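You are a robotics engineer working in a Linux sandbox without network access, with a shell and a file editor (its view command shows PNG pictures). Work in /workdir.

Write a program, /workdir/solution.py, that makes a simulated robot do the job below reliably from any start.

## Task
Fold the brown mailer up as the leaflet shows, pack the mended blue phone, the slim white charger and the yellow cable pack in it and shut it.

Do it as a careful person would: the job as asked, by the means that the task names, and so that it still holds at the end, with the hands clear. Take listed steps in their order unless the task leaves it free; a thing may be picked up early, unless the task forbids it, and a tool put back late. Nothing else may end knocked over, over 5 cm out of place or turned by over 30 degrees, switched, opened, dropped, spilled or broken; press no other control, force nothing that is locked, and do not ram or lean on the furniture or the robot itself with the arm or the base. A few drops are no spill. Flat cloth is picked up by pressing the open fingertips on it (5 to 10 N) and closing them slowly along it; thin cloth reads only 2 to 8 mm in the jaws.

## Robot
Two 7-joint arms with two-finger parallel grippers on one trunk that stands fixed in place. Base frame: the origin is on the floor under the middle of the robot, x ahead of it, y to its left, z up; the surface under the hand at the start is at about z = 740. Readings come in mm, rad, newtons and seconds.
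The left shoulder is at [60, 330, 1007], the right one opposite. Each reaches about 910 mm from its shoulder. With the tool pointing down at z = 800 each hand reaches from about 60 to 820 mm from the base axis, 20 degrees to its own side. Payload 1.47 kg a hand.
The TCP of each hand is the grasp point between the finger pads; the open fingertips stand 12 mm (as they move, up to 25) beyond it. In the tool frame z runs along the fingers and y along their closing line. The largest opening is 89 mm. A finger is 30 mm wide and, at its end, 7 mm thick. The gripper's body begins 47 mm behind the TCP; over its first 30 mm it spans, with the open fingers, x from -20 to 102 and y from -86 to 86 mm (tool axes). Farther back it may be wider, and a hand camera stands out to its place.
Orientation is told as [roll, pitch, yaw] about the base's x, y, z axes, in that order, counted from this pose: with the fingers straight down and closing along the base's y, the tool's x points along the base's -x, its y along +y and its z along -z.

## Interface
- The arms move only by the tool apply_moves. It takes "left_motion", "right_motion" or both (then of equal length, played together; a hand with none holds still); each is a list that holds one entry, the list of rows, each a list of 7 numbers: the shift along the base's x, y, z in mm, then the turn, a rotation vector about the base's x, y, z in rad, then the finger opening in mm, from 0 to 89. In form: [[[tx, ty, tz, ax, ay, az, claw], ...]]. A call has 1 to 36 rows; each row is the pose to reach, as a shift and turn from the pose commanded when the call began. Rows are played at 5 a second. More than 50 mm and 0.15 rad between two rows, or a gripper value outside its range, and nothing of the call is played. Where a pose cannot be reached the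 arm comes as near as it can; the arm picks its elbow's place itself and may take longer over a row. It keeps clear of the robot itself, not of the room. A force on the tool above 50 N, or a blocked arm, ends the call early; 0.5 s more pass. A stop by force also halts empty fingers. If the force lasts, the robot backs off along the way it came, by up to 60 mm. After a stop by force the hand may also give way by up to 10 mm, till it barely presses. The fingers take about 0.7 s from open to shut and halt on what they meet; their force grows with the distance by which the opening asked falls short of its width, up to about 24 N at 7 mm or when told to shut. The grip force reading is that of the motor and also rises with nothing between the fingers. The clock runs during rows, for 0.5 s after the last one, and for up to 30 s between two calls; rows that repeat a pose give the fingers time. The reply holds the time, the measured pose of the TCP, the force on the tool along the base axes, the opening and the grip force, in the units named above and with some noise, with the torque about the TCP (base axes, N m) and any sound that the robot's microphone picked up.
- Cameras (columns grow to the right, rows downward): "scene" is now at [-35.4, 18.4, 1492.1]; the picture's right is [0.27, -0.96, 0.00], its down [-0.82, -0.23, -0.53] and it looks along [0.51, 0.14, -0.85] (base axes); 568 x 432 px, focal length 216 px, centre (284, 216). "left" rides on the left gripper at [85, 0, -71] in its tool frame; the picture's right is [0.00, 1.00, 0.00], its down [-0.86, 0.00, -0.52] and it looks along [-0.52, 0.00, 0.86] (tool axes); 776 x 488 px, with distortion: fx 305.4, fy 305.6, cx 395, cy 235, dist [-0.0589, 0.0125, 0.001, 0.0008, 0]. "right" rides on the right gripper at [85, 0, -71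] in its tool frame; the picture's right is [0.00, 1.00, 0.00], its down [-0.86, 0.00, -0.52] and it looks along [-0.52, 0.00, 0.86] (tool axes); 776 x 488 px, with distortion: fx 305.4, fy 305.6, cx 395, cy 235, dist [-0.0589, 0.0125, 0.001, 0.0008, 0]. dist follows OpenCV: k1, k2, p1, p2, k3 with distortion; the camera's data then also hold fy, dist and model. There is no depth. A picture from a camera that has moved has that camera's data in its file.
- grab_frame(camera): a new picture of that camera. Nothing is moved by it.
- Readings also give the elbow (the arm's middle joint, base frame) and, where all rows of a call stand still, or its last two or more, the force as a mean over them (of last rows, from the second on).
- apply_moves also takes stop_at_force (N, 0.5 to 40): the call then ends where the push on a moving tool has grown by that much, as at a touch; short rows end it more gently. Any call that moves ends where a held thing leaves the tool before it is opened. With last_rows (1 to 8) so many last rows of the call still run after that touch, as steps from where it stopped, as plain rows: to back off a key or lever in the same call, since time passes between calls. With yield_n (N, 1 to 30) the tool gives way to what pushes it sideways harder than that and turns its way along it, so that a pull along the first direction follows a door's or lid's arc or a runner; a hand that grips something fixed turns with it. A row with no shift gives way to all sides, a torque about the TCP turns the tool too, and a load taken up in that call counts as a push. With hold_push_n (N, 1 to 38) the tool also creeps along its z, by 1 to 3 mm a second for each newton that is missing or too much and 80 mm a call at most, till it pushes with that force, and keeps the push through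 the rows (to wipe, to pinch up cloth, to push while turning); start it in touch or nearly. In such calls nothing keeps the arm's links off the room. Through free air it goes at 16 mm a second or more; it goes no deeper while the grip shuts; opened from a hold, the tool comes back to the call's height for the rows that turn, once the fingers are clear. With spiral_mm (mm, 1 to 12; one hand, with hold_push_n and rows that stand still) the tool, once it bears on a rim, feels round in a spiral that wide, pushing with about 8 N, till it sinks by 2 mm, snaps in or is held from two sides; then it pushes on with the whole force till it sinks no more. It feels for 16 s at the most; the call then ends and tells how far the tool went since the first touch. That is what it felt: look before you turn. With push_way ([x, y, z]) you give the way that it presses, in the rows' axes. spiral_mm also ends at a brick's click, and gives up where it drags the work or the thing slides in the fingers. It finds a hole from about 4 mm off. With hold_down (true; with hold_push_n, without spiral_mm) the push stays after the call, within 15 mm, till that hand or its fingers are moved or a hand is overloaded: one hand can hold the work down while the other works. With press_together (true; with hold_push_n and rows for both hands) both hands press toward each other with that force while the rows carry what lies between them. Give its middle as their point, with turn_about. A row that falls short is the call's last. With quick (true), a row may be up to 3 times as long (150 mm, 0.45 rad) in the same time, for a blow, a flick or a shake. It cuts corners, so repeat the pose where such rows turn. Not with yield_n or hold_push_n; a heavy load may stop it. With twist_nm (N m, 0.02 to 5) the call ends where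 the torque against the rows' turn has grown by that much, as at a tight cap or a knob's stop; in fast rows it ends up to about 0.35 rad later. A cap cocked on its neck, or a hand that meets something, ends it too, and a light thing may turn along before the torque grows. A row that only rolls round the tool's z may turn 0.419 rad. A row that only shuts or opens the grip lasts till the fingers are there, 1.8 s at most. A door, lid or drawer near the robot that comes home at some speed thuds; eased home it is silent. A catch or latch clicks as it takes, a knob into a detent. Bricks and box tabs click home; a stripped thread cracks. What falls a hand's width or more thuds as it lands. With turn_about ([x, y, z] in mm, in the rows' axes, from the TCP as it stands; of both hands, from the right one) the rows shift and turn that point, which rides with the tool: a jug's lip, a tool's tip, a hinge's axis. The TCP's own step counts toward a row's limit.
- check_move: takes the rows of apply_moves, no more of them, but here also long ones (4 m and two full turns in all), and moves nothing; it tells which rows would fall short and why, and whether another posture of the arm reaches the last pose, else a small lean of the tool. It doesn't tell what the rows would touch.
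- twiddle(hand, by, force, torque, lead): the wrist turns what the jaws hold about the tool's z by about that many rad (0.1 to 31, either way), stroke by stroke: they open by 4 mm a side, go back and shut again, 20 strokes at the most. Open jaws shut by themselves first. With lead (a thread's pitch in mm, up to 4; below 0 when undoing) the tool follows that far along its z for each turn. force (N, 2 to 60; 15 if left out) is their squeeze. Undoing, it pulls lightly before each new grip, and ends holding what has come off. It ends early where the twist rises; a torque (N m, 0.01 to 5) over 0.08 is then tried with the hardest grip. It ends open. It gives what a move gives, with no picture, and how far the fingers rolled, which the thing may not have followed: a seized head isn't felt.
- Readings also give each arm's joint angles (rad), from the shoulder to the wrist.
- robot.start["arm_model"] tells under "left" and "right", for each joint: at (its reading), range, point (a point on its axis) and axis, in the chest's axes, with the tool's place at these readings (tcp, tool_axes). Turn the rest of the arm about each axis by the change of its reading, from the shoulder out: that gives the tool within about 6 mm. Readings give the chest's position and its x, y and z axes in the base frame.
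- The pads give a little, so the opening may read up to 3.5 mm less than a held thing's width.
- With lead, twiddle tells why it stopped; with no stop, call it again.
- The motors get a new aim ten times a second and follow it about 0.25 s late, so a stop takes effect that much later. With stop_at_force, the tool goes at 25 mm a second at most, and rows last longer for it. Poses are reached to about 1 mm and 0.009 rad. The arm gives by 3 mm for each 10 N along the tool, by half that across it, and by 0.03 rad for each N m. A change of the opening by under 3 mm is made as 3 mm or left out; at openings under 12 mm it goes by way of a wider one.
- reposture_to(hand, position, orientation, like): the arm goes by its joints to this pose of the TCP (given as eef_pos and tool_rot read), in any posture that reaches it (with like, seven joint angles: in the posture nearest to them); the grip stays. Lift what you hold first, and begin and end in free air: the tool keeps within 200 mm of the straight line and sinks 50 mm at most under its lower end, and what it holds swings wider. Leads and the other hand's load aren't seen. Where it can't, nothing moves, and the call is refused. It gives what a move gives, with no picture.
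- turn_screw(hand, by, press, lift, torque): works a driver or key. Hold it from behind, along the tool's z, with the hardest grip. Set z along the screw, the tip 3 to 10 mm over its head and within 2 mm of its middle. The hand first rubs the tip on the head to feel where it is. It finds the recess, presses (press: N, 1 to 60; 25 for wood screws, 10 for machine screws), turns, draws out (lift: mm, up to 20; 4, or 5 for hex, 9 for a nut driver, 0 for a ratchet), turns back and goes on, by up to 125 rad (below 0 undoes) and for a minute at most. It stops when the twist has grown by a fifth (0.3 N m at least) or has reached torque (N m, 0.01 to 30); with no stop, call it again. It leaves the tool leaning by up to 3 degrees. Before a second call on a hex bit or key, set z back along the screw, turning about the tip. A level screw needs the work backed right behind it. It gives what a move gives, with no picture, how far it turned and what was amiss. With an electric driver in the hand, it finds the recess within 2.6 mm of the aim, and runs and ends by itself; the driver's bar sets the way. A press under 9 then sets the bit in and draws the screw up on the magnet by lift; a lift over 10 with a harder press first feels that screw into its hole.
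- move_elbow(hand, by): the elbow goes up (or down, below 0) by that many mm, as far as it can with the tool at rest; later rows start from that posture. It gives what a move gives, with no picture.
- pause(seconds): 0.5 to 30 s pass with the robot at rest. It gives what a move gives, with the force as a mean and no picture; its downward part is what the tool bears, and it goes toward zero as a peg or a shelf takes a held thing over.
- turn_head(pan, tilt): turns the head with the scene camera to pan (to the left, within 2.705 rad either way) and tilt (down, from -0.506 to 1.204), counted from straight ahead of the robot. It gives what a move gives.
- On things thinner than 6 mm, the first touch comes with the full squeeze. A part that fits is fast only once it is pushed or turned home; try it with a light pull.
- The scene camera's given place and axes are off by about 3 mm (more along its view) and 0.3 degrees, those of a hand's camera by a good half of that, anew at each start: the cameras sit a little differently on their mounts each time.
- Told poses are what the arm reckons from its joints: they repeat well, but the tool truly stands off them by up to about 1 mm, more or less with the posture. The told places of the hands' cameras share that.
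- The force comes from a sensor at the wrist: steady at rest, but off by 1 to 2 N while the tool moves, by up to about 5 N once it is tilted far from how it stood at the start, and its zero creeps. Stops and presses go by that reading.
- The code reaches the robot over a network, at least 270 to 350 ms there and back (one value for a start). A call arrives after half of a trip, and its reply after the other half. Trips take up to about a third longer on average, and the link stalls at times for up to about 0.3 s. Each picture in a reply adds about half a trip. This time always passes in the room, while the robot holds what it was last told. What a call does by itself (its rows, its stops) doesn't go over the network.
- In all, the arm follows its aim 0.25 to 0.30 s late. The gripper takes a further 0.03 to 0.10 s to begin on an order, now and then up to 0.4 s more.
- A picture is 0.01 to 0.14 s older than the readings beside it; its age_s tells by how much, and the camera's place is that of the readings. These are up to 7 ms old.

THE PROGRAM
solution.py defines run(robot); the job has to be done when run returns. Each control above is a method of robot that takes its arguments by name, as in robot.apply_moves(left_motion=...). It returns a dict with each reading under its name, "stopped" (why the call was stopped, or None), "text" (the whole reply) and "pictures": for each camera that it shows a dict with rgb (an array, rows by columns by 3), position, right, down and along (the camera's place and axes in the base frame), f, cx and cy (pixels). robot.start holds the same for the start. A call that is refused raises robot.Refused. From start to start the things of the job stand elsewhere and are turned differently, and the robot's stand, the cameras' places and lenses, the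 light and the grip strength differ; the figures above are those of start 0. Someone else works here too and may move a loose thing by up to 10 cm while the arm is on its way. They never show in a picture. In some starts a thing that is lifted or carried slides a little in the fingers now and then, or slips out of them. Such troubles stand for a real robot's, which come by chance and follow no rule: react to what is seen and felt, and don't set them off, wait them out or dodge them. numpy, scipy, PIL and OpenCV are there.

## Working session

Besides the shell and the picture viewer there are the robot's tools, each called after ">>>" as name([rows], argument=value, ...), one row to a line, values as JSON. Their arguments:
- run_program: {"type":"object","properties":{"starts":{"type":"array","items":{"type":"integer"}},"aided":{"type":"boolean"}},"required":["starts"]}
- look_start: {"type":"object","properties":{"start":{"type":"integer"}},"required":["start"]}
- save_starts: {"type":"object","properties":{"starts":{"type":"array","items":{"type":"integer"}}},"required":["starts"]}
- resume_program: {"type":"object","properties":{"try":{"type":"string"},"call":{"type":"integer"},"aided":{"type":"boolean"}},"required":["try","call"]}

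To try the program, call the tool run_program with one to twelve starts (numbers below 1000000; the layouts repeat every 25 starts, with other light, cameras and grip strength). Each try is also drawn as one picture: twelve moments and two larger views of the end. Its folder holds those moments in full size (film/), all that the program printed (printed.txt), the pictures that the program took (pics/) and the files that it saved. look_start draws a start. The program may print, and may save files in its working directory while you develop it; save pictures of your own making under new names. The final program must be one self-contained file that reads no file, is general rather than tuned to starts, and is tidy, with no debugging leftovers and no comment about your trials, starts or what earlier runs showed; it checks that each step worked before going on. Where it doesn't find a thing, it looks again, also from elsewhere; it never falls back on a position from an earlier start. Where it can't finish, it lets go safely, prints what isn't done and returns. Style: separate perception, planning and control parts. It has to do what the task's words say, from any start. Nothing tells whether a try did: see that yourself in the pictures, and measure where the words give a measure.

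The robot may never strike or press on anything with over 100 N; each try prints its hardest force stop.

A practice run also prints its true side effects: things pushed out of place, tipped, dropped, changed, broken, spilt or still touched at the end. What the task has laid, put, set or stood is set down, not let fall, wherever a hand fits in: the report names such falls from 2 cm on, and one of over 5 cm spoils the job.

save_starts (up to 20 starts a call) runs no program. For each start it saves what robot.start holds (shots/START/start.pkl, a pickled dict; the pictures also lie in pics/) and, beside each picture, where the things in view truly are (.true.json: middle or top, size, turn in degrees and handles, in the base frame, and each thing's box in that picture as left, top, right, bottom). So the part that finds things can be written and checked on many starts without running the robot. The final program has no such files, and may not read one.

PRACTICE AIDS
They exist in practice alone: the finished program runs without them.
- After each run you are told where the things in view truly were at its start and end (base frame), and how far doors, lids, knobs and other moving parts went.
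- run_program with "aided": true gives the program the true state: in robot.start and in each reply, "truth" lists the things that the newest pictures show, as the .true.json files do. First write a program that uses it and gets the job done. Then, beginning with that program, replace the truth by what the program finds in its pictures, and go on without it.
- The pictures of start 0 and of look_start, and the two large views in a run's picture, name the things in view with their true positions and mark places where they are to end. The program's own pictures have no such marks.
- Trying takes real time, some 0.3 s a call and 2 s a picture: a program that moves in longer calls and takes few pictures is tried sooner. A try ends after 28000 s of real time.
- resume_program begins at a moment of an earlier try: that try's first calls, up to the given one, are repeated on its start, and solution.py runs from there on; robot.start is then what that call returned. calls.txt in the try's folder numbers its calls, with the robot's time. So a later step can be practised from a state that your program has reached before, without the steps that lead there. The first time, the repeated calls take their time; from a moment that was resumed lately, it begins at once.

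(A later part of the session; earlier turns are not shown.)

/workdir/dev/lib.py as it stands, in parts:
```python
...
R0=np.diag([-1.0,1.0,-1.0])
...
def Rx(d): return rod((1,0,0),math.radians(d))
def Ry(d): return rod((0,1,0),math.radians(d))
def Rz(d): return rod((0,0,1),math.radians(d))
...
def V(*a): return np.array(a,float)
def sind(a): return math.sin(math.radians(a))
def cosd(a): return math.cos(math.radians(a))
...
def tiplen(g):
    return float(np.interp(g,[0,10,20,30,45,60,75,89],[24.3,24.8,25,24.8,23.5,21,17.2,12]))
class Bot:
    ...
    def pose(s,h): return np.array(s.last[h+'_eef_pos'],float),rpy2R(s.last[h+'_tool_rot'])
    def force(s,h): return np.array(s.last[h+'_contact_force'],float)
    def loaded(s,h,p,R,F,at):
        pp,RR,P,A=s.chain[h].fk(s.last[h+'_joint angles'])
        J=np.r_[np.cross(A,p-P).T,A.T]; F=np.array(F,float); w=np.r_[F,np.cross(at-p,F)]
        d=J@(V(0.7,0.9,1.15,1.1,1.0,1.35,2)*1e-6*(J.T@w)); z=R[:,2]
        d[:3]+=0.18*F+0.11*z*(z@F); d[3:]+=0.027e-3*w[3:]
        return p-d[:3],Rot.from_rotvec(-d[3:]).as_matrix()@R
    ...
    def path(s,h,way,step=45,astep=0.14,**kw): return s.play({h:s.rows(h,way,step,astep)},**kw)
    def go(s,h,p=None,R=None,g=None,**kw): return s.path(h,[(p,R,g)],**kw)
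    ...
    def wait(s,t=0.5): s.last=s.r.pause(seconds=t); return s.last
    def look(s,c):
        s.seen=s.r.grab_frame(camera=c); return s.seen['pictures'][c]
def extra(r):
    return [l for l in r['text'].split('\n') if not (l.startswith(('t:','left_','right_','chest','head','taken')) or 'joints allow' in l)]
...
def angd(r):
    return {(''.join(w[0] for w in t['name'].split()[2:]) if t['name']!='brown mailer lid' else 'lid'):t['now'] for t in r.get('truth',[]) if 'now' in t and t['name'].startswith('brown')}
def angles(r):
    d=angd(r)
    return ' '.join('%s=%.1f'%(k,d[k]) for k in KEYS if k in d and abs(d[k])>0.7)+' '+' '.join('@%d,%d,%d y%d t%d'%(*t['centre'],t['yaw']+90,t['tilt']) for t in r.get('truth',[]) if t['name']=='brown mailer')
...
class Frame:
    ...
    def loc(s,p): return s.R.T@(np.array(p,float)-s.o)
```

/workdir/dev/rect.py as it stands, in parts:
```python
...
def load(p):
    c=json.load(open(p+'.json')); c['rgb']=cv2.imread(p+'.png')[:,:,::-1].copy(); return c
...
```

View /workdir/start0/pics/000_scene.png

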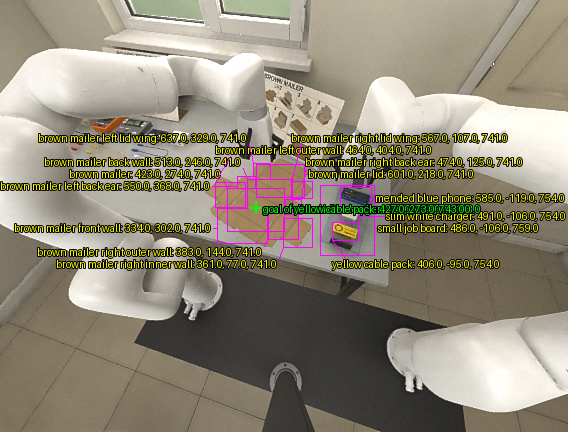

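```bash
cd /workdir; sed -n '/^def run/,$p' solution.py; cat shots/0/pics/*scene*.true.json | python3 -c "
import json,sys
d=json.load(sys.stdin)
for t in (d if isinstance(d,list) else d['things'])[:22]: print({k:v for k,v in t.items() if k not in ('box',)})
" | cut -c1-330; cat dev/rect.py dev/mont.py
```

```text
def run(robot):
    b=Bot(robot); F=Frame(423.3,274.2,-17.5)
    P,H='left','right'
    def tcp(p,R,g=0): return F.p(p)-tiplen(g)*R[:,2]
    def rep(tag,h=P):
        p,R=b.pose(h); print(tag,'tip',F.loc(p+tiplen(b.g[h])*R[:,2]-15*R[:,0]*-1),'F',(F.R.T@b.force(h)),angles(b.last),(b.last['stopped'] or '')[:90])
    RR=F.R@Ry(1)@Rz(180)@R0
    b.go('left',g=0); b.rep('left',tcp([-150,45,100],RR),RR)
    RL=F.R@Rx(25)@Rz(-20)@R0
    b.go(H,tcp([10,-50,100],RL),RL,0)
    b.go(H,tcp([10,-50,14],RL)); c=tcp([10,-50,7.5],RL); b.path(H,[(c,RL,0),(*b.loaded(H,c,RL,V(0,0,28),F.p(10,-50,3)),0)],step=3); rep('hold',H)
    for N in (5,12):
        b.path(P,[(tcp([-150,45,28],RR),None,None),(tcp([-150,45,8],RR),None,None),(tcp([-146,45,-0.5],RR),None,None,4),(tcp([-141,45,-0.5],RR),None,None,2)]); b.look('scene')
        def at(th,N,lift=1,r=64.5):
            E=V(-61.5-r*cosd(th)-1.5*sind(th),45,1.5+r*sind(th)-1.5*cosd(th))
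            c=tcp([E[0]-15,45,E[2]],RR)
            b.go(P,*b.loaded(P,c,RR,F.R@V(-N,0,-lift),F.p(E)),step=1); rep(th)
        at(0,N,-1)
        for th in (1,2,3,4,5,6,7,8,10,12,15,20):
            at(th,N)
            if th>3 and angd(b.last)['fw']<th/3: break
        else: break
    b.go(P,b.p[P]+F.R@V(-30,0,0)); rep('free'); b.wait(5); rep('5s')
{'name': 'brown mailer', 'centre': [423.0, 274.0, 741.0], 'size': [206.0, 123.0, 3.0], 'yaw': -108.0, 'tilt': 0, 'foot_top_z': [740.0, 743.0]}
{'name': 'mended blue phone', 'centre': [585.0, -119.0, 754.0], 'size': [54.0, 120.0, 16.0], 'yaw': 172.0, 'tilt': 0, 'foot_top_z': [746.0, 762.0]}
{'name': 'brown mailer inside', 'top': [427.0, 273.0, 743.0], 'size': [162.0, 96.0], 'yaw': -108.0}
{'name': 'slim white charger', 'centre': [491.0, -106.0, 754.0], 'size': [50.0, 60.0, 17.0], 'yaw': 172.0, 'tilt': 0, 'foot_top_z': [746.0, 763.0]}
{'name': 'yellow cable pack', 'centre': [406.0, -95.0, 754.0], 'size': [90.0, 40.0, 16.0], 'yaw': 82.0, 'tilt': 0, 'foot_top_z': [746.0, 762.0]}
{'name': 'small job board', 'centre': [486.0, -106.0, 759.0], 'size': [150.0, 300.0, 38.0], 'yaw': 82.0, 'tilt': 0, 'foot_top_z': [740.0, 778.0]}
{'name': 'brown mailer back wall', 'centre': [513.0, 246.0, 741.0], 'moves': 'turns', 'axis': [-0.3, -0.95, 0.0], 'pivot': [482.0, 256.0, 741.0], 'now': -0.0, 'shut_open': [90.0, 0.0]}
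{'name': 'brown mailer lid', 'centre': [601.0, 218.0, 741.0], 'moves': 'turns', 'axis': [-0.3, -0.95, 0.0], 'pivot': [544.0, 236.0, 741.0], 'now': -0.0, 'shut_open': [90.0, 0.0]}
{'name': 'brown mailer right back ear', 'centre': [474.0, 125.0, 741.0], 'handles': [[463.0, 105.0, 741.0]], 'moves': 'turns', 'axis': [-0.95, 0.3, 0.0], 'pivot': [484.0, 150.0, 741.0], 'now': 0.0, 'shut_open': [90.0, 0.0]}
{'name': 'brown mailer left back ear', 'centre': [550.0, 368.0, 741.0], 'handles': [[553.0, 390.0, 741.0]], 'moves': 'turns', 'axis': [0.95, -0.3, 0.0], 'pivot': [544.0, 341.0, 741.0], 'now': 0.0, 'shut_open': [90.0, 0.0]}
{'name': 'brown mailer right outer wall', 'centre': [383.0, 144.0, 741.0], 'moves': 'turns', 'axis': [-0.95, 0.3, 0.0], 'pivot': [392.0, 176.0, 741.0], 'now': 0.0, 'shut_open': [90.0, 0.0]}
{'name': 'brown mailer left outer wall', 'centre': [464.0, 404.0, 741.0], 'moves': 'turns', 'axis': [0.95, -0.3, 0.0], 'pivot': [455.0, 373.0, 741.0], 'now': 0.0, 'shut_open': [90.0, 0.0]}
{'name': 'brown mailer front wall', 'centre': [334.0, 302.0, 741.0], 'moves': 'turns', 'axis': [0.3, 0.95, 0.0], 'pivot': [365.0, 293.0, 741.0], 'now': 0.0, 'shut_open': [90.0, 0.0]}
{'name': 'brown mailer right inner wall', 'centre': [361.0, 77.0, 741.0], 'handles': [[354.0, 53.0, 741.0]], 'moves': 'turns', 'axis': [-0.95, 0.3, 0.0], 'pivot': [371.0, 107.0, 741.0], 'now': 0.0, 'shut_open': [90.0, 0.0]}
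{'name': 'brown mailer right lid wing', 'centre': [567.0, 107.0, 741.0], 'handles': [[572.0, 81.0, 741.0]], 'moves': 'turns', 'axis': [-0.95, 0.3, 0.0], 'pivot': [572.0, 131.0, 741.0], 'now': 0.0, 'shut_open': [90.0, 0.0]}
{'name': 'brown mailer left lid wing', 'centre': [637.0, 329.0, 741.0], 'handles': [[656.0, 348.0, 741.0]], 'moves': 'turns', 'axis': [0.95, -0.3, 0.0], 'pivot': [627.0, 306.0, 741.0], 'now': 0.0, 'shut_open': [90.0, 0.0]}
import cv2,json,numpy as np
def load(p):
    c=json.load(open(p+'.json')); c['rgb']=cv2.imread(p+'.png')[:,:,::-1].copy(); return c
def proj(c,P):
    d=np.asarray(P,float)-np.array(c['position'])
    z=d@np.array(c['along']); x=d@np.array(c['right'])/z; y=d@np.array(c['down'])/z
    if c.get('dist') is not None:
        k1,k2,p1,p2,k3=c['dist']; r2=x*x+y*y; k=1+k1*r2+k2*r2*r2+k3*r2**3
        x,y=x*k+2*p1*x*y+p2*(r2+2*x*x), y*k+p1*(r2+2*y*y)+2*p2*x*y
    return np.stack([c['f']*x+c['cx'],c.get('fy',c['f'])*y+c['cy']],-1)
def rect(c,o,a,u0,u1,v0,v1,z,s):
    U,V=np.meshgrid(np.arange(u1,u0,-1/s),np.arange(v1,v0,-1/s),indexing='ij')
    P=np.stack([o[0]+U*np.cos(a)-V*np.sin(a),o[1]+U*np.sin(a)+V*np.cos(a),np.full_like(U,z)],-1)
    m=proj(c,P).astype(np.float32)
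    return cv2.remap(c['rgb'],m[...,0],m[...,1],cv2.INTER_CUBIC)
import sys
from PIL import Image
out=sys.argv[1]; cols=int(sys.argv[2]); sc=float(sys.argv[3]); fs=sys.argv[4:]
ims=[]
for f in fs:
    im=Image.open(f).convert('RGB')
    if f.endswith('_left.png') or f.endswith('_right.png'): im=im.rotate(180)
    ims.append(im.resize((int(im.width*sc),int(im.height*sc)),Image.LANCZOS))
w=max(i.width for i in ims);h=max(i.height for i in ims)
W=Image.new('RGB',(w*cols,h*((len(ims)+cols-1)//cols)))
from PIL import ImageDraw
for i,im in enumerate(ims):
    ImageDraw.Draw(im).text((3,3),fs[i].split('/')[-1],fill=(255,255,0))
    W.paste(im,((i%cols)*w,(i//cols)*h))
W.save(out)
```

```bash
cd /workdir; cat > dev/e1.py <<'EOF'
def run(robot):
    b=Bot(robot); F=Frame(423.3,274.2,-17.5)
    P,H='right','left'
    def tcp(p,R,g=0): return F.p(p)-tiplen(g)*R[:,2]
    def rep(tag,h=P):
        p,R=b.pose(h); print(tag,'tip',F.loc(p+tiplen(b.g[h])*R[:,2]+15*R[:,0]),'F',(F.R.T@b.force(h)),angles(b.last),(b.last['stopped'] or '')[:60])
    RL=F.R@Rz(90)@R0@np.eye(3); RL=F.R@Rx(-15)@Rz(90)@R0@Rz(0)
    RL=F.R@Rx(-15)@R0
    b.go(H,tcp([0,40,60],RL),RL,0)
    b.go(H,tcp([0,40,5],RL),stop_at_force=4)
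    b.go(H,hold_push_n=20,hold_down=True) 
    b.path(H,[(None,None,None)]*8,hold_push_n=20,hold_down=True); rep('hold',H)
    RR=F.R@Rz(-90)@R0
    b.go(P,tcp([0,-260,120],RR),RR,0); b.look('scene')
    b.go(P,tcp([0,-260,10],RR)); 
    b.go(P,tcp([0,-260,-3],RR),stop_at_force=2,step=2); rep('table')
    z0=F.loc(b.pose(P)[0]+tiplen(0)*RR[:,2])[2]
    def at(th,N,lift=0.5,r=134.3):
        E=V(0,-103.2-r*cosd(th)-1.5*sind(th),z0+1.5+r*sind(th)-1.5*cosd(th))
        c=tcp([0,E[1]-15,E[2]],RR)
        return (*b.loaded(P,c,RR,F.R@V(0,-N*cosd(th),N*sind(th)-lift),F.p(E)),0)
    b.path(P,[(tcp([0,-255,z0-0.5],RR),None,None),at(0,6,-1)],step=1); rep('edge')
    for th in (1,2,4,6,8,10,14,18,22,26,30):
        b.path(P,[at(th,6)],step=2); rep(th)
        if th>3 and angd(b.last)['row']<th/4: break
    b.go(P,b.p[P]+F.R@V(0,-30,0)); rep('free'); b.wait(5); rep('5s')
EOF
cat dev/lib.py dev/e1.py > solution.py
```

```text
(no output)
```

>>> run_program(starts=[0], aided=true)

```text
start 0: the program ran to its end; ended at 41 s after 20 calls; force stops 0; side effects: mailer is still touched; picture: runs/017_start0/film.png
truly, at the start (base frame, mm): brown mailer middle [423.0, 274.0, 741.0], turned -108.0 degrees; mended blue phone middle [585.0, -119.0, 754.0], turned 172.0 degrees; brown mailer inside top [427.0, 273.0, 743.0], turned -108.0 degrees; slim white charger middle [491.0, -106.0, 754.0], turned 172.0 degrees; yellow cable pack middle [406.0, -95.0, 754.0], turned 82.0 degrees; small job board middle [486.0, -106.0, 759.0], turned 82.0 degrees; brown mailer back wall middle [513.0, 246.0, 741.0], turned to -0.0 degrees (shut 90.0, open 0.0); brown mailer lid middle [601.0, 218.0, 741.0], turned to -0.0 degrees (shut 90.0, open 0.0); brown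 mailer right back ear middle [474.0, 125.0, 741.0], turned to 0.0 degrees (shut 90.0, open 0.0); brown mailer left back ear middle [550.0, 368.0, 741.0], turned to 0.0 degrees (shut 90.0, open 0.0); brown mailer right outer wall middle [383.0, 144.0, 741.0], turned to 0.0 degrees (shut 90.0, open 0.0); brown mailer left outer wall middle [464.0, 404.0, 741.0], turned to 0.0 degrees (shut 90.0, open 0.0); brown mailer front wall middle [334.0, 302.0, 741.0], turned to 0.0 degrees (shut 90.0, open 0.0); brown mailer right inner wall middle [361.0, 77.0, 741.0], turned to 0.0 degrees (shut 90.0, open 0.0); brown mailer right lid wing middle [567.0, 107.0, 741.0], turned to 0.0 degrees (shut 90.0, open 0.0); brown mailer left lid wing middle [637.0, 329.0, 741.0], turned to 0.0 degrees (shut 90.0, open 0.0)
truly, at the end (base frame, mm): brown mailer middle [424.0, 274.0, 741.0], turned -108.0 degrees; mended blue phone middle [585.0, -119.0, 754.0], turned 172.0 degrees; brown mailer inside top [428.0, 273.0, 743.0], turned -108.0 degrees; slim white charger middle [491.0, -106.0, 754.0], turned 172.0 degrees; yellow cable pack middle [406.0, -95.0, 754.0], turned 82.0 degrees; brown mailer left outer wall middle [465.0, 403.0, 741.0], turned to 0.0 degrees (shut 90.0, open 0.0); brown mailer right inner wall middle [362.0, 76.0, 743.0], turned to 0.3 degrees (shut 90.0, open 0.0); brown mailer back wall middle [514.0, 245.0, 741.0], turned to 0.0 degrees (shut 90.0, open 0.0); brown mailer front wall middle [335.0, 302.0, 741.0], turned to 0.0 degrees (shut 90.0, open 0.0); brown mailer right wall top middle [372.0, 110.0, 742.0], turned to 0.2 degrees (shut 90.0, open 0.0); brown mailer left back ear middle [551.0, 367.0, 742.0], turned to 0.0 degrees (shut 90.0, open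 0.0); brown mailer left front ear middle [374.0, 423.0, 742.0], turned to 0.0 degrees (shut 90.0, open 0.0); brown mailer left wall top middle [476.0, 438.0, 742.0], turned to -0.0 degrees (shut 90.0, open 0.0); brown mailer right outer wall middle [383.0, 144.0, 742.0], turned to 0.4 degrees (shut 90.0, open 0.0); brown mailer left inner wall middle [486.0, 471.0, 742.0], turned to -0.0 degrees (shut 90.0, open 0.0); brown mailer right front ear middle [297.0, 180.0, 742.0], turned to 0.0 degrees (shut 90.0, open 0.0)
truly, parts that move: brown mailer back wall turns from 90 (shut) to 0 (open) degrees: -0 at the start, -0 to -0 on the way, 0 at the end; brown mailer lid turns from 90 (shut) to 0 (open) degrees: -0 at the start, -0 to -0 on the way, -0 at the end; brown mailer right back ear turns from 90 (shut) to 0 (open) degrees: 0 at the start, 0 to 0 on the way, 0 at the end; brown mailer left back ear turns from 90 (shut) to 0 (open) degrees: 0 at the start, 0 to 0 on the way, 0 at the end; brown mailer right outer wall turns from 90 (shut) to 0 (open) degrees: 0 at the start, 0 to 9.8 on the way, 0.4 at the end; brown mailer left outer wall turns from 90 (shut) to 0 (open) degrees: 0 at the start, 0 to 0 on the way, 0 at the end; brown mailer front wall turns from 90 (shut) to 0 (open) degrees: 0 at the start, 0 to 0 on the way, 0 at the end; brown mailer right inner wall turns from 90 (shut) to 0 (open) degrees: 0 at the start, 0 to 8.1 on the way, 0.3 at the end
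hold tip [-14.2  39.4   3. ] F [-7.   4.4 18.6]  @423,274,741 y-18 t0 
table tip [  -0.9 -244.8   -0.1] F [ 0.1 -0.1  0.4]  @424,274,741 y-18 t0 stopped in row 7 (right hand): the force on the tool changed
edge tip [   0.2 -238.1    0. ] F [ 0.1 -5.9  1.4]  @424,274,741 y-18 t0 
1 tip [   0.4 -238.1    2.3] F [-0.9 -6.1  0. ] row=1.0 @424,274,741 y-18 t0 
2 tip [   0.3 -238.2    4.8] F [-1.1 -6.3  0.2] row=1.8 @424,274,741 y-18 t0 
4 tip [   0.3 -237.5    9.3] F [-1.1 -6.3  0. ] row=2.3 rwt=1.8 riw=1.5 @424,274,741 y-17 t0 
6 tip [   0.5 -237.2   14.2] F [-0.1 -5.  -0.1] row=3.3 rwt=3.0 riw=2.7 @424,274,741 y-17 t0 
8 tip [   0.6 -236.5   18.5] F [-0.3 -5.3  0.2] row=3.8 rwt=4.3 riw=4.0 @424,274,741 y-17 t0 
10 tip [   0.5 -235.4   23.4] F [-0.1 -5.2  0.4] row=4.4 rwt=5.8 riw=5.4 @424,274,741 y-17 t0 
14 tip [   0.5 -233.3   32.8] F [-0.3 -4.5  0.5] row=6.6 rwt=7.8 riw=7.4 @424,274,741 y-18 t0 
18 tip [   0.4 -230.8   41.8] F [ 0.6 -3.5  0.1] row=9.8 rwt=8.7 riw=8.1 @424,274,741 y-18 t0 
22 tip [   0.3 -225.6   51. ] F [-0.   0.1 -0.1]  @424,274,741 y-18 t0 
free tip [   0.2 -255.6   50.8] F [-0.1  0.1 -0.3]  @424,274,741 y-18 t0 
5s tip [   0.  -256.    50.9] F [0.  0.2 0.1]  @424,274,741 y-18 t0
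```

```bash
cd /workdir; cat > dev/e1.py <<'EOF'
def run(robot):
    b=Bot(robot); F=Frame(423.3,274.2,-17.5)
    P,H='right','left'
    def tcp(p,R,g=0): return F.p(p)-tiplen(g)*R[:,2]
    def tip(h=P):
        p,R=b.pose(h); return F.loc(p+tiplen(b.g[h])*R[:,2]+15*R[:,0])
    def rep(tag,h=P):
        t=tip(h); f=F.R.T@b.force(h); M=-((t[1]+103.2)*f[2]-(t[2]-1.5)*f[1])
        print(tag,'tip',t,'F',f,'M %.0f'%M,angles(b.last),(b.last['stopped'] or '')[:60])
    RL=F.R@Rx(-25)@R0
    b.go(H,tcp([0,60,60],RL),RL,0)
    b.go(H,tcp([0,60,5],RL),stop_at_force=4)
    b.path(H,[(None,None,None)]*8,hold_push_n=20,hold_down=True); rep('hold',H)
    RR=F.R@Rz(-90)@R0
    b.go(P,tcp([0,-260,120],RR),RR,0); b.look('scene')
    b.go(P,tcp([0,-260,10],RR)); 
    b.go(P,tcp([0,-260,-3],RR),stop_at_force=2,step=2); rep('table')
    z0=F.loc(b.pose(P)[0]+tiplen(0)*RR[:,2])[2]
    def at(th,N,lift=0.5,r=134.3):
        R=F.R@Rx(0.6*th)@Rz(-90)@R0
        E=V(0,-103.2-r*cosd(th)-1.5*sind(th),z0+1.5+r*sind(th)-1.5*cosd(th))
        c=tcp(E,R)-15*R[:,0]
        return (*b.loaded(P,c,R,F.R@V(0,-N*cosd(th)-lift*sind(th),N*sind(th)-lift*cosd(th)),F.p(E)),0)
    b.path(P,[(tcp([0,-255,z0-0.5],RR),None,None),at(0,6,-1)],step=1); rep('edge')
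    r=134.3
    for th in range(3,70,3):
        b.path(P,[at(th,7,r=r)],step=4); rep(th)
        f=F.R.T@b.force(P); N=-f[1]*cosd(th)+f[2]*sind(th)
        r-=min(3,(7-N)*0.6)+th*0.03
        if th>3 and angd(b.last)['row']<1: break
    b.go(P,b.p[P]+F.R@V(0,-60,0),step=5); rep('free'); b.wait(5); rep('5s'); b.wait(20); rep('25s')
EOF
cat dev/lib.py dev/e1.py > solution.py
```

```text
(no output)
```

>>> run_program(starts=[0], aided=true)

```text
start 0: the program ran to its end; ended at 64 s after 21 calls; force stops 0; side effects: mailer is still touched; picture: runs/018_start0/film.png
truly, at the start (base frame, mm): brown mailer middle [423.0, 274.0, 741.0], turned -108.0 degrees; mended blue phone middle [585.0, -119.0, 754.0], turned 172.0 degrees; brown mailer inside top [427.0, 273.0, 743.0], turned -108.0 degrees; slim white charger middle [491.0, -106.0, 754.0], turned 172.0 degrees; yellow cable pack middle [406.0, -95.0, 754.0], turned 82.0 degrees; small job board middle [486.0, -106.0, 759.0], turned 82.0 degrees; brown mailer back wall middle [513.0, 246.0, 741.0], turned to -0.0 degrees (shut 90.0, open 0.0); brown mailer lid middle [601.0, 218.0, 741.0], turned to -0.0 degrees (shut 90.0, open 0.0); brown mailer right back ear middle [474.0, 125.0, 741.0], turned to 0.0 degrees (shut 90.0, open 0.0); brown mailer left back ear middle [550.0, 368.0, 741.0], turned to 0.0 degrees (shut 90.0, open 0.0); brown mailer right outer wall middle [383.0, 144.0, 741.0], turned to 0.0 degrees (shut 90.0, open 0.0); brown mailer left outer wall middle [464.0, 404.0, 741.0], turned to 0.0 degrees (shut 90.0, open 0.0); brown mailer front wall middle [334.0, 302.0, 741.0], turned to 0.0 degrees (shut 90.0, open 0.0); brown mailer right inner wall middle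 [361.0, 77.0, 741.0], turned to 0.0 degrees (shut 90.0, open 0.0); brown mailer right lid wing middle [567.0, 107.0, 741.0], turned to 0.0 degrees (shut 90.0, open 0.0); brown mailer left lid wing middle [637.0, 329.0, 741.0], turned to 0.0 degrees (shut 90.0, open 0.0)
truly, at the end (base frame, mm): brown mailer middle [424.0, 273.0, 741.0], turned -108.0 degrees; mended blue phone middle [585.0, -119.0, 754.0], turned 172.0 degrees; brown mailer inside top [428.0, 272.0, 743.0], turned -108.0 degrees; slim white charger middle [491.0, -106.0, 754.0], turned 172.0 degrees; yellow cable pack middle [406.0, -95.0, 754.0], turned 82.0 degrees; brown mailer left outer wall middle [465.0, 403.0, 741.0], turned to 0.0 degrees (shut 90.0, open 0.0); brown mailer left wall top middle [476.0, 437.0, 742.0], turned to -0.0 degrees (shut 90.0, open 0.0); brown mailer right inner wall middle [362.0, 77.0, 750.0], turned to 1.7 degrees (shut 90.0, open 0.0); brown mailer left back ear middle [551.0, 367.0, 742.0], turned to 0.0 degrees (shut 90.0, open 0.0); brown mailer left front ear middle [374.0, 423.0, 742.0], turned to 0.0 degrees (shut 90.0, open 0.0); brown mailer back wall middle [514.0, 245.0, 741.0], turned to 0.0 degrees (shut 90.0, open 0.0); brown mailer front wall middle [335.0, 301.0, 741.0], turned to 0.0 degrees (shut 90.0, open 0.0); brown mailer right wall top middle [372.0, 109.0, 742.0], turned to 11.6 degrees (shut 90.0, open 0.0); brown mailer left inner wall middle [487.0, 471.0, 742.0], turned to -0.0 degrees (shut 90.0, open 0.0); brown mailer right outer wall middle [383.0, 143.0, 741.0], turned to -0.0 degrees (shut 90.0, open 0.0); small job board middle [486.0, -106.0, 759.0], turned 82.0 degrees
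truly, parts that move: brown mailer back wall turns from 90 (shut) to 0 (open) degrees: -0 at the start, -0 to -0 on the way, 0 at the end; brown mailer lid turns from 90 (shut) to 0 (open) degrees: -0 at the start, -0 to -0 on the way, 0 at the end; brown mailer right back ear turns from 90 (shut) to 0 (open) degrees: 0 at the start, 0 to 0 on the way, -0 at the end; brown mailer left back ear turns from 90 (shut) to 0 (open) degrees: 0 at the start, 0 to 0 on the way, 0 at the end; brown mailer right outer wall turns from 90 (shut) to 0 (open) degrees: 0 at the start, 0 to 2.9 on the way, -0 at the end; brown mailer left outer wall turns from 90 (shut) to 0 (open) degrees: 0 at the start, 0 to 0 on the way, 0 at the end; brown mailer front wall turns from 90 (shut) to 0 (open) degrees: 0 at the start, 0 to 0 on the way, 0 at the end; brown mailer right inner wall turns from 90 (shut) to 0 (open) degrees: 0 at the start, 0 to 16.5 on the way, 1.7 at the end
hold tip [-13.7  59.4   3.3] F [-6.4  5.5 19.4] M -3144  @424,274,741 y-18 t0 
table tip [  -0.7 -245.2    0. ] F [ 0.1 -0.2  0.2] M 29  @424,274,741 y-18 t0 stopped in row 7 (right hand): the force on the tool changed
edge tip [  -0.1 -238.4    0.1] F [-1.5 -7.4  2.3] M 322  @424,274,741 y-18 t0 
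3 tip [   0.  -238.1    6.7] F [-0.3 -7.2  0.1] M -24 row=2.3 @424,274,741 y-18 t0 
6 tip [   0.2 -237.4   13.8] F [-0.8 -7.8  0.9] M 25 row=2.4 rwt=3.6 riw=3.4 @424,274,741 y-18 t0 
9 tip [   0.3 -236.1   21.5] F [ 0.5 -5.1  0.9] M 18 row=2.6 rwt=6.8 riw=6.5 @424,274,741 y-17 t0 
12 tip [   0.2 -233.8   27.6] F [-0.5 -6.5  1.2] M -14 row=2.4 rwt=9.7 riw=9.6 @424,274,741 y-17 t0 
15 tip [   0.5 -230.7   34.8] F [ 0.4 -4.4  1. ] M -18 row=2.2 rwt=13.3 riw=13.1 @424,274,741 y-17 t0 
18 tip [   0.3 -228.    40.9] F [-0.2 -4.8  1.5] M -1 row=2.9 rwt=15.7 riw=15.0 @424,274,741 y-17 t0 
21 tip [   0.4 -223.    46.7] F [ 0.5 -3.6  1.6] M 28 row=1.8 rwt=23.6 riw=15.3 @424,274,741 y-17 t0 
24 tip [   0.4 -217.5   52.4] F [ 0.8 -3.3  1.8] M 38 row=1.3 rwt=30.2 riw=16.0 @424,274,741 y-17 t0 
27 tip [   0.4 -212.1   57.1] F [ 0.8 -1.9  1.8] M 88 row=1.4 rwt=35.2 riw=16.5 @424,274,741 y-17 t0 
30 tip [  -0.3 -205.9   59.7] F [0.7 1.3 0.2] M 94 rwt=11.6 riw=1.7 @424,274,741 y-17 t0 
free tip [  -0.  -265.7   60.4] F [0.8 1.4 0.2] M 116 rwt=11.6 riw=1.7 @424,273,741 y-18 t0 
5s tip [  -0.1 -265.8   60.3] F [1.  1.5 0. ] M 86 rwt=11.6 riw=1.7 @424,273,741 y-18 t0 
25s tip [  -0.1 -265.8   60.3] F [0.8 1.5 0.1] M 105 rwt=11.6 riw=1.7 @424,273,741 y-18 t0
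```

```bash
cd /workdir; cat > dev/lay.py <<'EOF'
import json,glob,pickle,numpy as np
def things(k):
    out={}
    for f in sorted(glob.glob(f'/workdir/shots/{k}/pics/*.true.json')):
        d=json.load(open(f)); d=d if isinstance(d,list) else d['things']
        for t in d: out.setdefault(t['name'],t)
    return out
if __name__=='__main__':
  for k in range(25):
    T=things(k); m=T['brown mailer']; yaw=(m['yaw']+90+180)%360-180; c,s=np.cos(np.radians(yaw)),np.sin(np.radians(yaw))
    def loc(p): d=np.array(p[:2])-m['centre'][:2]; return '(%4d,%4d)'%(c*d[0]+s*d[1],-s*d[0]+c*d[1])
    b=T.get('small job board')
    print(k,m['centre'][:2],'yaw %4d'%yaw,'dR %d dL %d'%(np.hypot(m['centre'][0]-60,m['centre'][1]+330),np.hypot(m['centre'][0]-60,m['centre'][1]-330)),'tray',b['centre'][:2],loc(b['centre']),'rel %4d'%((b['yaw']-yaw+180)%360-180),[ (n.split()[-1],loc(t['centre'])) for n,t in T.items() if 'centre' in t and not n.startswith(('brown','small job','mended','slim','yellow'))][:3])
EOF
python3 dev/lay.py; python3 dev/mont.py /tmp/m.png 3 0.9 shots/{1,2,3,4,5,6}/pics/*scene.png
```

```text
0 [423.0, 274.0] yaw  -18 dR 704 dL 367 tray [486.0, -106.0] ( 177,-341) rel  100 []
1 [411.0, 195.0] yaw  -35 dR 631 dL 376 tray [384.0, -174.0] ( 189,-317) rel  117 []Traceback (most recent call last):
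  File "/workdir/dev/lay.py", line 13, in <module>
    print(k,m['centre'][:2],'yaw %4d'%yaw,'dR %d dL %d'%(np.hypot(m['centre'][0]-60,m['centre'][1]+330),np.hypot(m['centre'][0]-60,m['centre'][1]-330)),'tray',b['centre'][:2],loc(b['centre']),'rel %4d'%((b['yaw']-yaw+180)%360-180),[ (n.split()[-1],loc(t['centre'])) for n,t in T.items() if 'centre' in t and not n.startswith(('brown','small job','mended','slim','yellow'))][:3])
                                                                                                                                                               ~^^^^^^^^^^
TypeError: 'NoneType' object is not subscriptable
```

View /tmp/m.png

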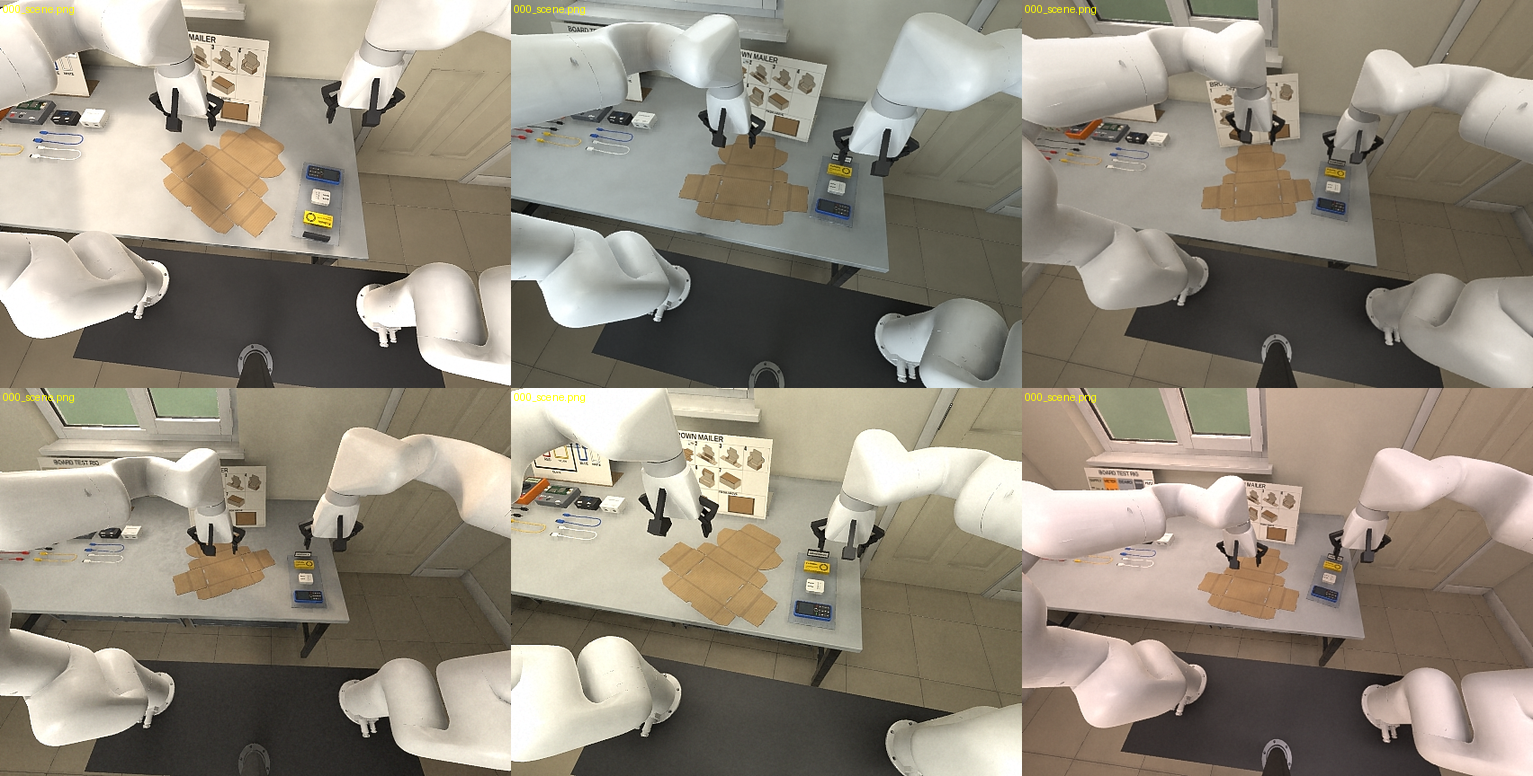

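```bash
cd /workdir; cat > dev/e1.py <<'EOF'
def run(robot):
    b=Bot(robot); F=Frame(423.3,274.2,-17.5)
    P,H='left','right'
    def tcp(p,R,g=0): return F.p(p)-tiplen(g)*R[:,2]
    def tip(h=P):
        p,R=b.pose(h); return F.loc(p+tiplen(b.g[h])*R[:,2]+15*R[:,0])
    def rep(tag,h=P):
        t=tip(h); f=F.R.T@b.force(h); M=((t[0]+61.5)*f[2]-(t[2]-1.5)*f[0])
        print(tag,'tip',t,'F',f,'M %.0f'%M,angles(b.last),(b.last['stopped'] or '')[:60])
    def at(E,lean):
        R=F.R@Ry(-lean)@Rz(180)@R0
        return tcp(E,R)-15*R[:,0],R,0
    v=50
    b.go('left',g=0); b.rep('left',*at([-135,v,100],0)[:2])
    RL=F.R@Rx(25)@Rz(-20)@R0
    b.go(H,tcp([30,-60,100],RL),RL,0)
    b.go(H,tcp([30,-60,14],RL)); b.go(H,tcp([30,-60,2],RL),stop_at_force=4,step=3)
    b.path(H,[(None,None,None)]*8,hold_push_n=20,hold_down=True); rep('hold',H)
    b.look('scene')
    b.path(P,[at([-133,v,8],0)]); b.path(P,[at([-133,v,-3],0)],stop_at_force=2,step=2); rep('table')
    z0=tip()[2]
    b.path(P,[at([-133,v,z0-0.3],0),at([-120,v,z0-0.3],0)],stop_at_force=3,step=2); rep('edge')
    r=-tip()[0]-61.5
    def arc(th,r): return V(-61.5-r*cosd(th)-1.5*sind(th),v,z0+1.5+r*sind(th)-1.5*cosd(th))
    b.path(P,[(None,None,None)]*4,hold_push_n=9,push_way=list(F.R@V(1,0,-0.1))); rep('push')
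    for a0,a1 in ((0,5),(5,10),(10,20),(20,30),(30,42)):
        d=F.R@(arc(a1,r)-arc(a0,r)); m=(a0+a1)/2-5
        b.go(P,b.p[P]+d,step=2,hold_push_n=9,push_way=list(F.R@V(cosd(m),0,-sind(m)))); rep(a1)
        if angd(b.last)['fw']<1: return
    b.go(P,b.p[P]+F.R@V(-25,0,0),step=3); rep('free')
    b.path(P,[at([-140,v,30],30),at([-140,v,17],30)]); rep('low')
    for top in (60,90,105,120,135):
        cur=angd(b.last)['fw']
        pts=[at(arc(th,50),30+min(th,60)/4) for th in np.arange(max(20,cur-8),top+1,5)]+[at(arc(top,50),45)]
        b.path(P,pts); rep(top)
        b.path(P,pts[::-1]); rep('back')
    b.wait(20); rep('20s')
EOF
cat dev/lib.py dev/e1.py > solution.py
```

```text
(no output)
```

>>> run_program(starts=[0], aided=true)

```text
start 0: the program ran to its end; ended at 23 s after 12 calls; force stops 1, the hardest at 50 N; side effects: mailer is still touched; picture: runs/019_start0/film.png
truly, at the start (base frame, mm): brown mailer middle [423.0, 274.0, 741.0], turned -108.0 degrees; mended blue phone middle [585.0, -119.0, 754.0], turned 172.0 degrees; brown mailer inside top [427.0, 273.0, 743.0], turned -108.0 degrees; slim white charger middle [491.0, -106.0, 754.0], turned 172.0 degrees; yellow cable pack middle [406.0, -95.0, 754.0], turned 82.0 degrees; small job board middle [486.0, -106.0, 759.0], turned 82.0 degrees; brown mailer back wall middle [513.0, 246.0, 741.0], turned to -0.0 degrees (shut 90.0, open 0.0); brown mailer lid middle [601.0, 218.0, 741.0], turned to -0.0 degrees (shut 90.0, open 0.0); brown mailer right back ear middle [474.0, 125.0, 741.0], turned to 0.0 degrees (shut 90.0, open 0.0); brown mailer left back ear middle [550.0, 368.0, 741.0], turned to 0.0 degrees (shut 90.0, open 0.0); brown mailer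 right outer wall middle [383.0, 144.0, 741.0], turned to 0.0 degrees (shut 90.0, open 0.0); brown mailer left outer wall middle [464.0, 404.0, 741.0], turned to 0.0 degrees (shut 90.0, open 0.0); brown mailer front wall middle [334.0, 302.0, 741.0], turned to 0.0 degrees (shut 90.0, open 0.0); brown mailer right inner wall middle [361.0, 77.0, 741.0], turned to 0.0 degrees (shut 90.0, open 0.0); brown mailer right lid wing middle [567.0, 107.0, 741.0], turned to 0.0 degrees (shut 90.0, open 0.0); brown mailer left lid wing middle [637.0, 329.0, 741.0], turned to 0.0 degrees (shut 90.0, open 0.0)
truly, at the end (base frame, mm): brown mailer middle [432.0, 280.0, 741.0], turned -109.0 degrees; mended blue phone middle [585.0, -119.0, 754.0], turned 172.0 degrees; brown mailer inside top [436.0, 279.0, 743.0], turned -109.0 degrees; slim white charger middle [491.0, -106.0, 754.0], turned 172.0 degrees; yellow cable pack middle [406.0, -95.0, 754.0], turned 82.0 degrees; brown mailer front wall middle [343.0, 310.0, 742.0], turned to 0.1 degrees (shut 90.0, open 0.0); brown mailer right outer wall middle [389.0, 151.0, 742.0], turned to 0.0 degrees (shut 90.0, open 0.0); brown mailer right back ear middle [479.0, 130.0, 742.0], turned to 0.0 degrees (shut 90.0, open 0.0); brown mailer back wall middle [521.0, 250.0, 741.0], turned to -0.0 degrees (shut 90.0, open 0.0); brown mailer left front ear middle [385.0, 430.0, 742.0], turned to 0.0 degrees (shut 90.0, open 0.0); brown mailer right wall top middle [377.0, 117.0, 742.0], turned to -0.0 degrees (shut 90.0, open 0.0); brown mailer right front ear middle [304.0, 189.0, 742.0], turned to 0.0 degrees (shut 90.0, open 0.0); brown mailer right inner wall middle [366.0, 84.0, 742.0], turned to -0.0 degrees (shut 90.0, open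 0.0); brown mailer right lid wing middle [573.0, 110.0, 742.0], turned to 0.0 degrees (shut 90.0, open 0.0); brown mailer left outer wall middle [475.0, 409.0, 742.0], turned to 0.0 degrees (shut 90.0, open 0.0); brown mailer lid middle [609.0, 221.0, 741.0], turned to 0.0 degrees (shut 90.0, open 0.0)
truly, parts that move: brown mailer back wall turns from 90 (shut) to 0 (open) degrees: -0 at the start, -0 to -0 on the way, -0 at the end; brown mailer lid turns from 90 (shut) to 0 (open) degrees: -0 at the start, -0 to -0 on the way, 0 at the end; brown mailer right back ear turns from 90 (shut) to 0 (open) degrees: 0 at the start, 0 to 0 on the way, 0 at the end; brown mailer left back ear turns from 90 (shut) to 0 (open) degrees: 0 at the start, 0 to 0 on the way, 0 at the end; brown mailer right outer wall turns from 90 (shut) to 0 (open) degrees: 0 at the start, 0 to 0 on the way, 0 at the end; brown mailer left outer wall turns from 90 (shut) to 0 (open) degrees: 0 at the start, 0 to 0.1 on the way, 0 at the end; brown mailer front wall turns from 90 (shut) to 0 (open) degrees: 0 at the start, 0 to 0.1 on the way, 0.1 at the end; brown mailer right inner wall turns from 90 (shut) to 0 (open) degrees: 0 at the start, 0 to 0 on the way, -0 at the end
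hold tip [ 18.  -46.4   7.6] F [-0.3 -5.7 18.7] M 1488  @427,281,741 y-18 t0 
table tip [-132.3   50.3   -0. ] F [0.2 0.3 0.1] M -7  @427,281,741 y-18 t0 stopped in row 6 (left hand): the force on the tool passed i
edge tip [-132.1   50.3   -0.1] F [-0.1 -0.3  0.1] M -7  @427,281,741 y-18 t0 stopped in row 3 (left hand): the force on the tool changed 
push tip [-125.4   50.3   -0.2] F [-3.5  0.1  5. ] M -326  @427,281,741 y-18 t0 
5 tip [-116.8   50.2    5.3] F [-0.4 -0.2  0. ] M 1  @432,280,741 y-19 t0
```

```bash
cd /workdir; cut -c1-260 runs/019_start0/calls.txt; ls runs/019_start0 runs/019_start0/film
```

```text
1 1.5 s apply_moves
2 5.1 s reposture_to
3 7.3 s apply_moves
4 9.4 s apply_moves
5 11.3 s apply_moves
6 13.8 s apply_moves
7 14.1 s grab_frame
8 15.7 s apply_moves
9 17.8 s apply_moves
10 19.4 s apply_moves
11 21.0 s apply_moves
12 22.7 s apply_moves
runs/019_start0:
calls.txt
film
film.png
pics
printed.txt
solution.py

runs/019_start0/film:
00_0s.png
01_0s.png
02_5s.png
03_5s.png
04_11s.png
05_11s.png
06_14s.png
07_14s.png
08_19s.png
09_19s.png
10_23s.png
11_23s.png
```

View /workdir/runs/019_start0/film.png

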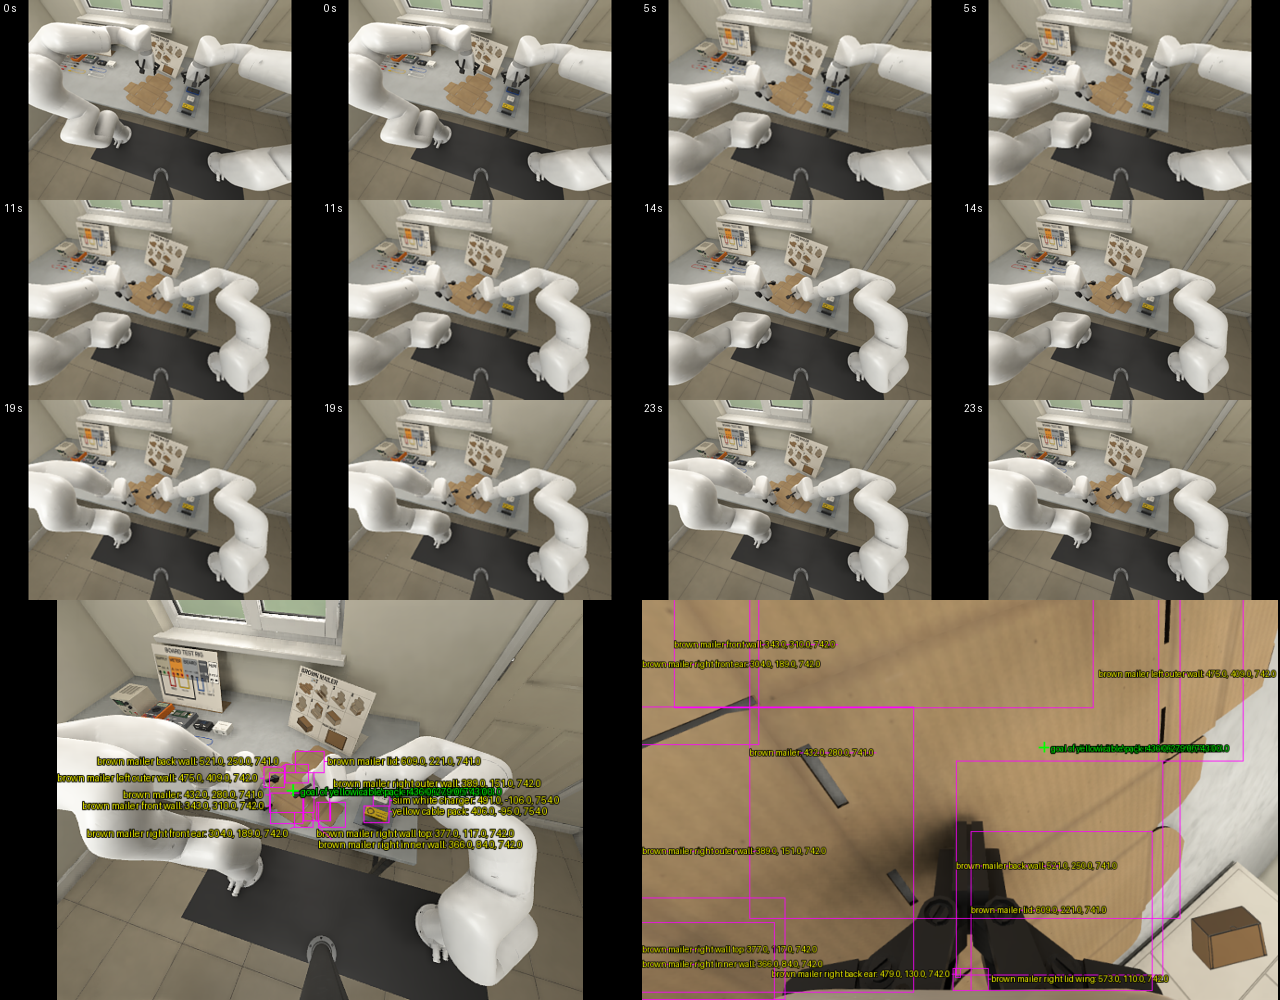

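```bash
cd /workdir; cat > dev/e1.py <<'EOF'
def run(robot):
    b=Bot(robot); F=Frame(423.3,274.2,-17.5)
    P,H='left','right'
    def tcp(p,R,g=0): return F.p(p)-tiplen(g)*R[:,2]
    def tip(h=P):
        p,R=b.pose(h); return F.loc(p+tiplen(b.g[h])*R[:,2]+15*R[:,0])
    def at(E,lean):
        R=F.R@Ry(-lean)@Rz(180)@R0
        return tcp(E,R)-15*R[:,0],R,0
    v=50
    b.go('left',g=0); b.rep('left',*at([-135,v,100],0)[:2])
    for step,f in ((2,2),(2,2),(1,2),(1,2),(0.5,2),(0.5,2),(0.25,2),(1,1),(1,4)):
        b.path(P,[at([-135,v,20],0),at([-135,v,4],0)]); t0=tip()
        b.path(P,[at([-135,v,-3],0)],stop_at_force=f,step=step); print(step,f,t0,tip(),b.force(P),extra(b.last))
EOF
cat dev/lib.py dev/e1.py > solution.py
```

```text
(no output)
```

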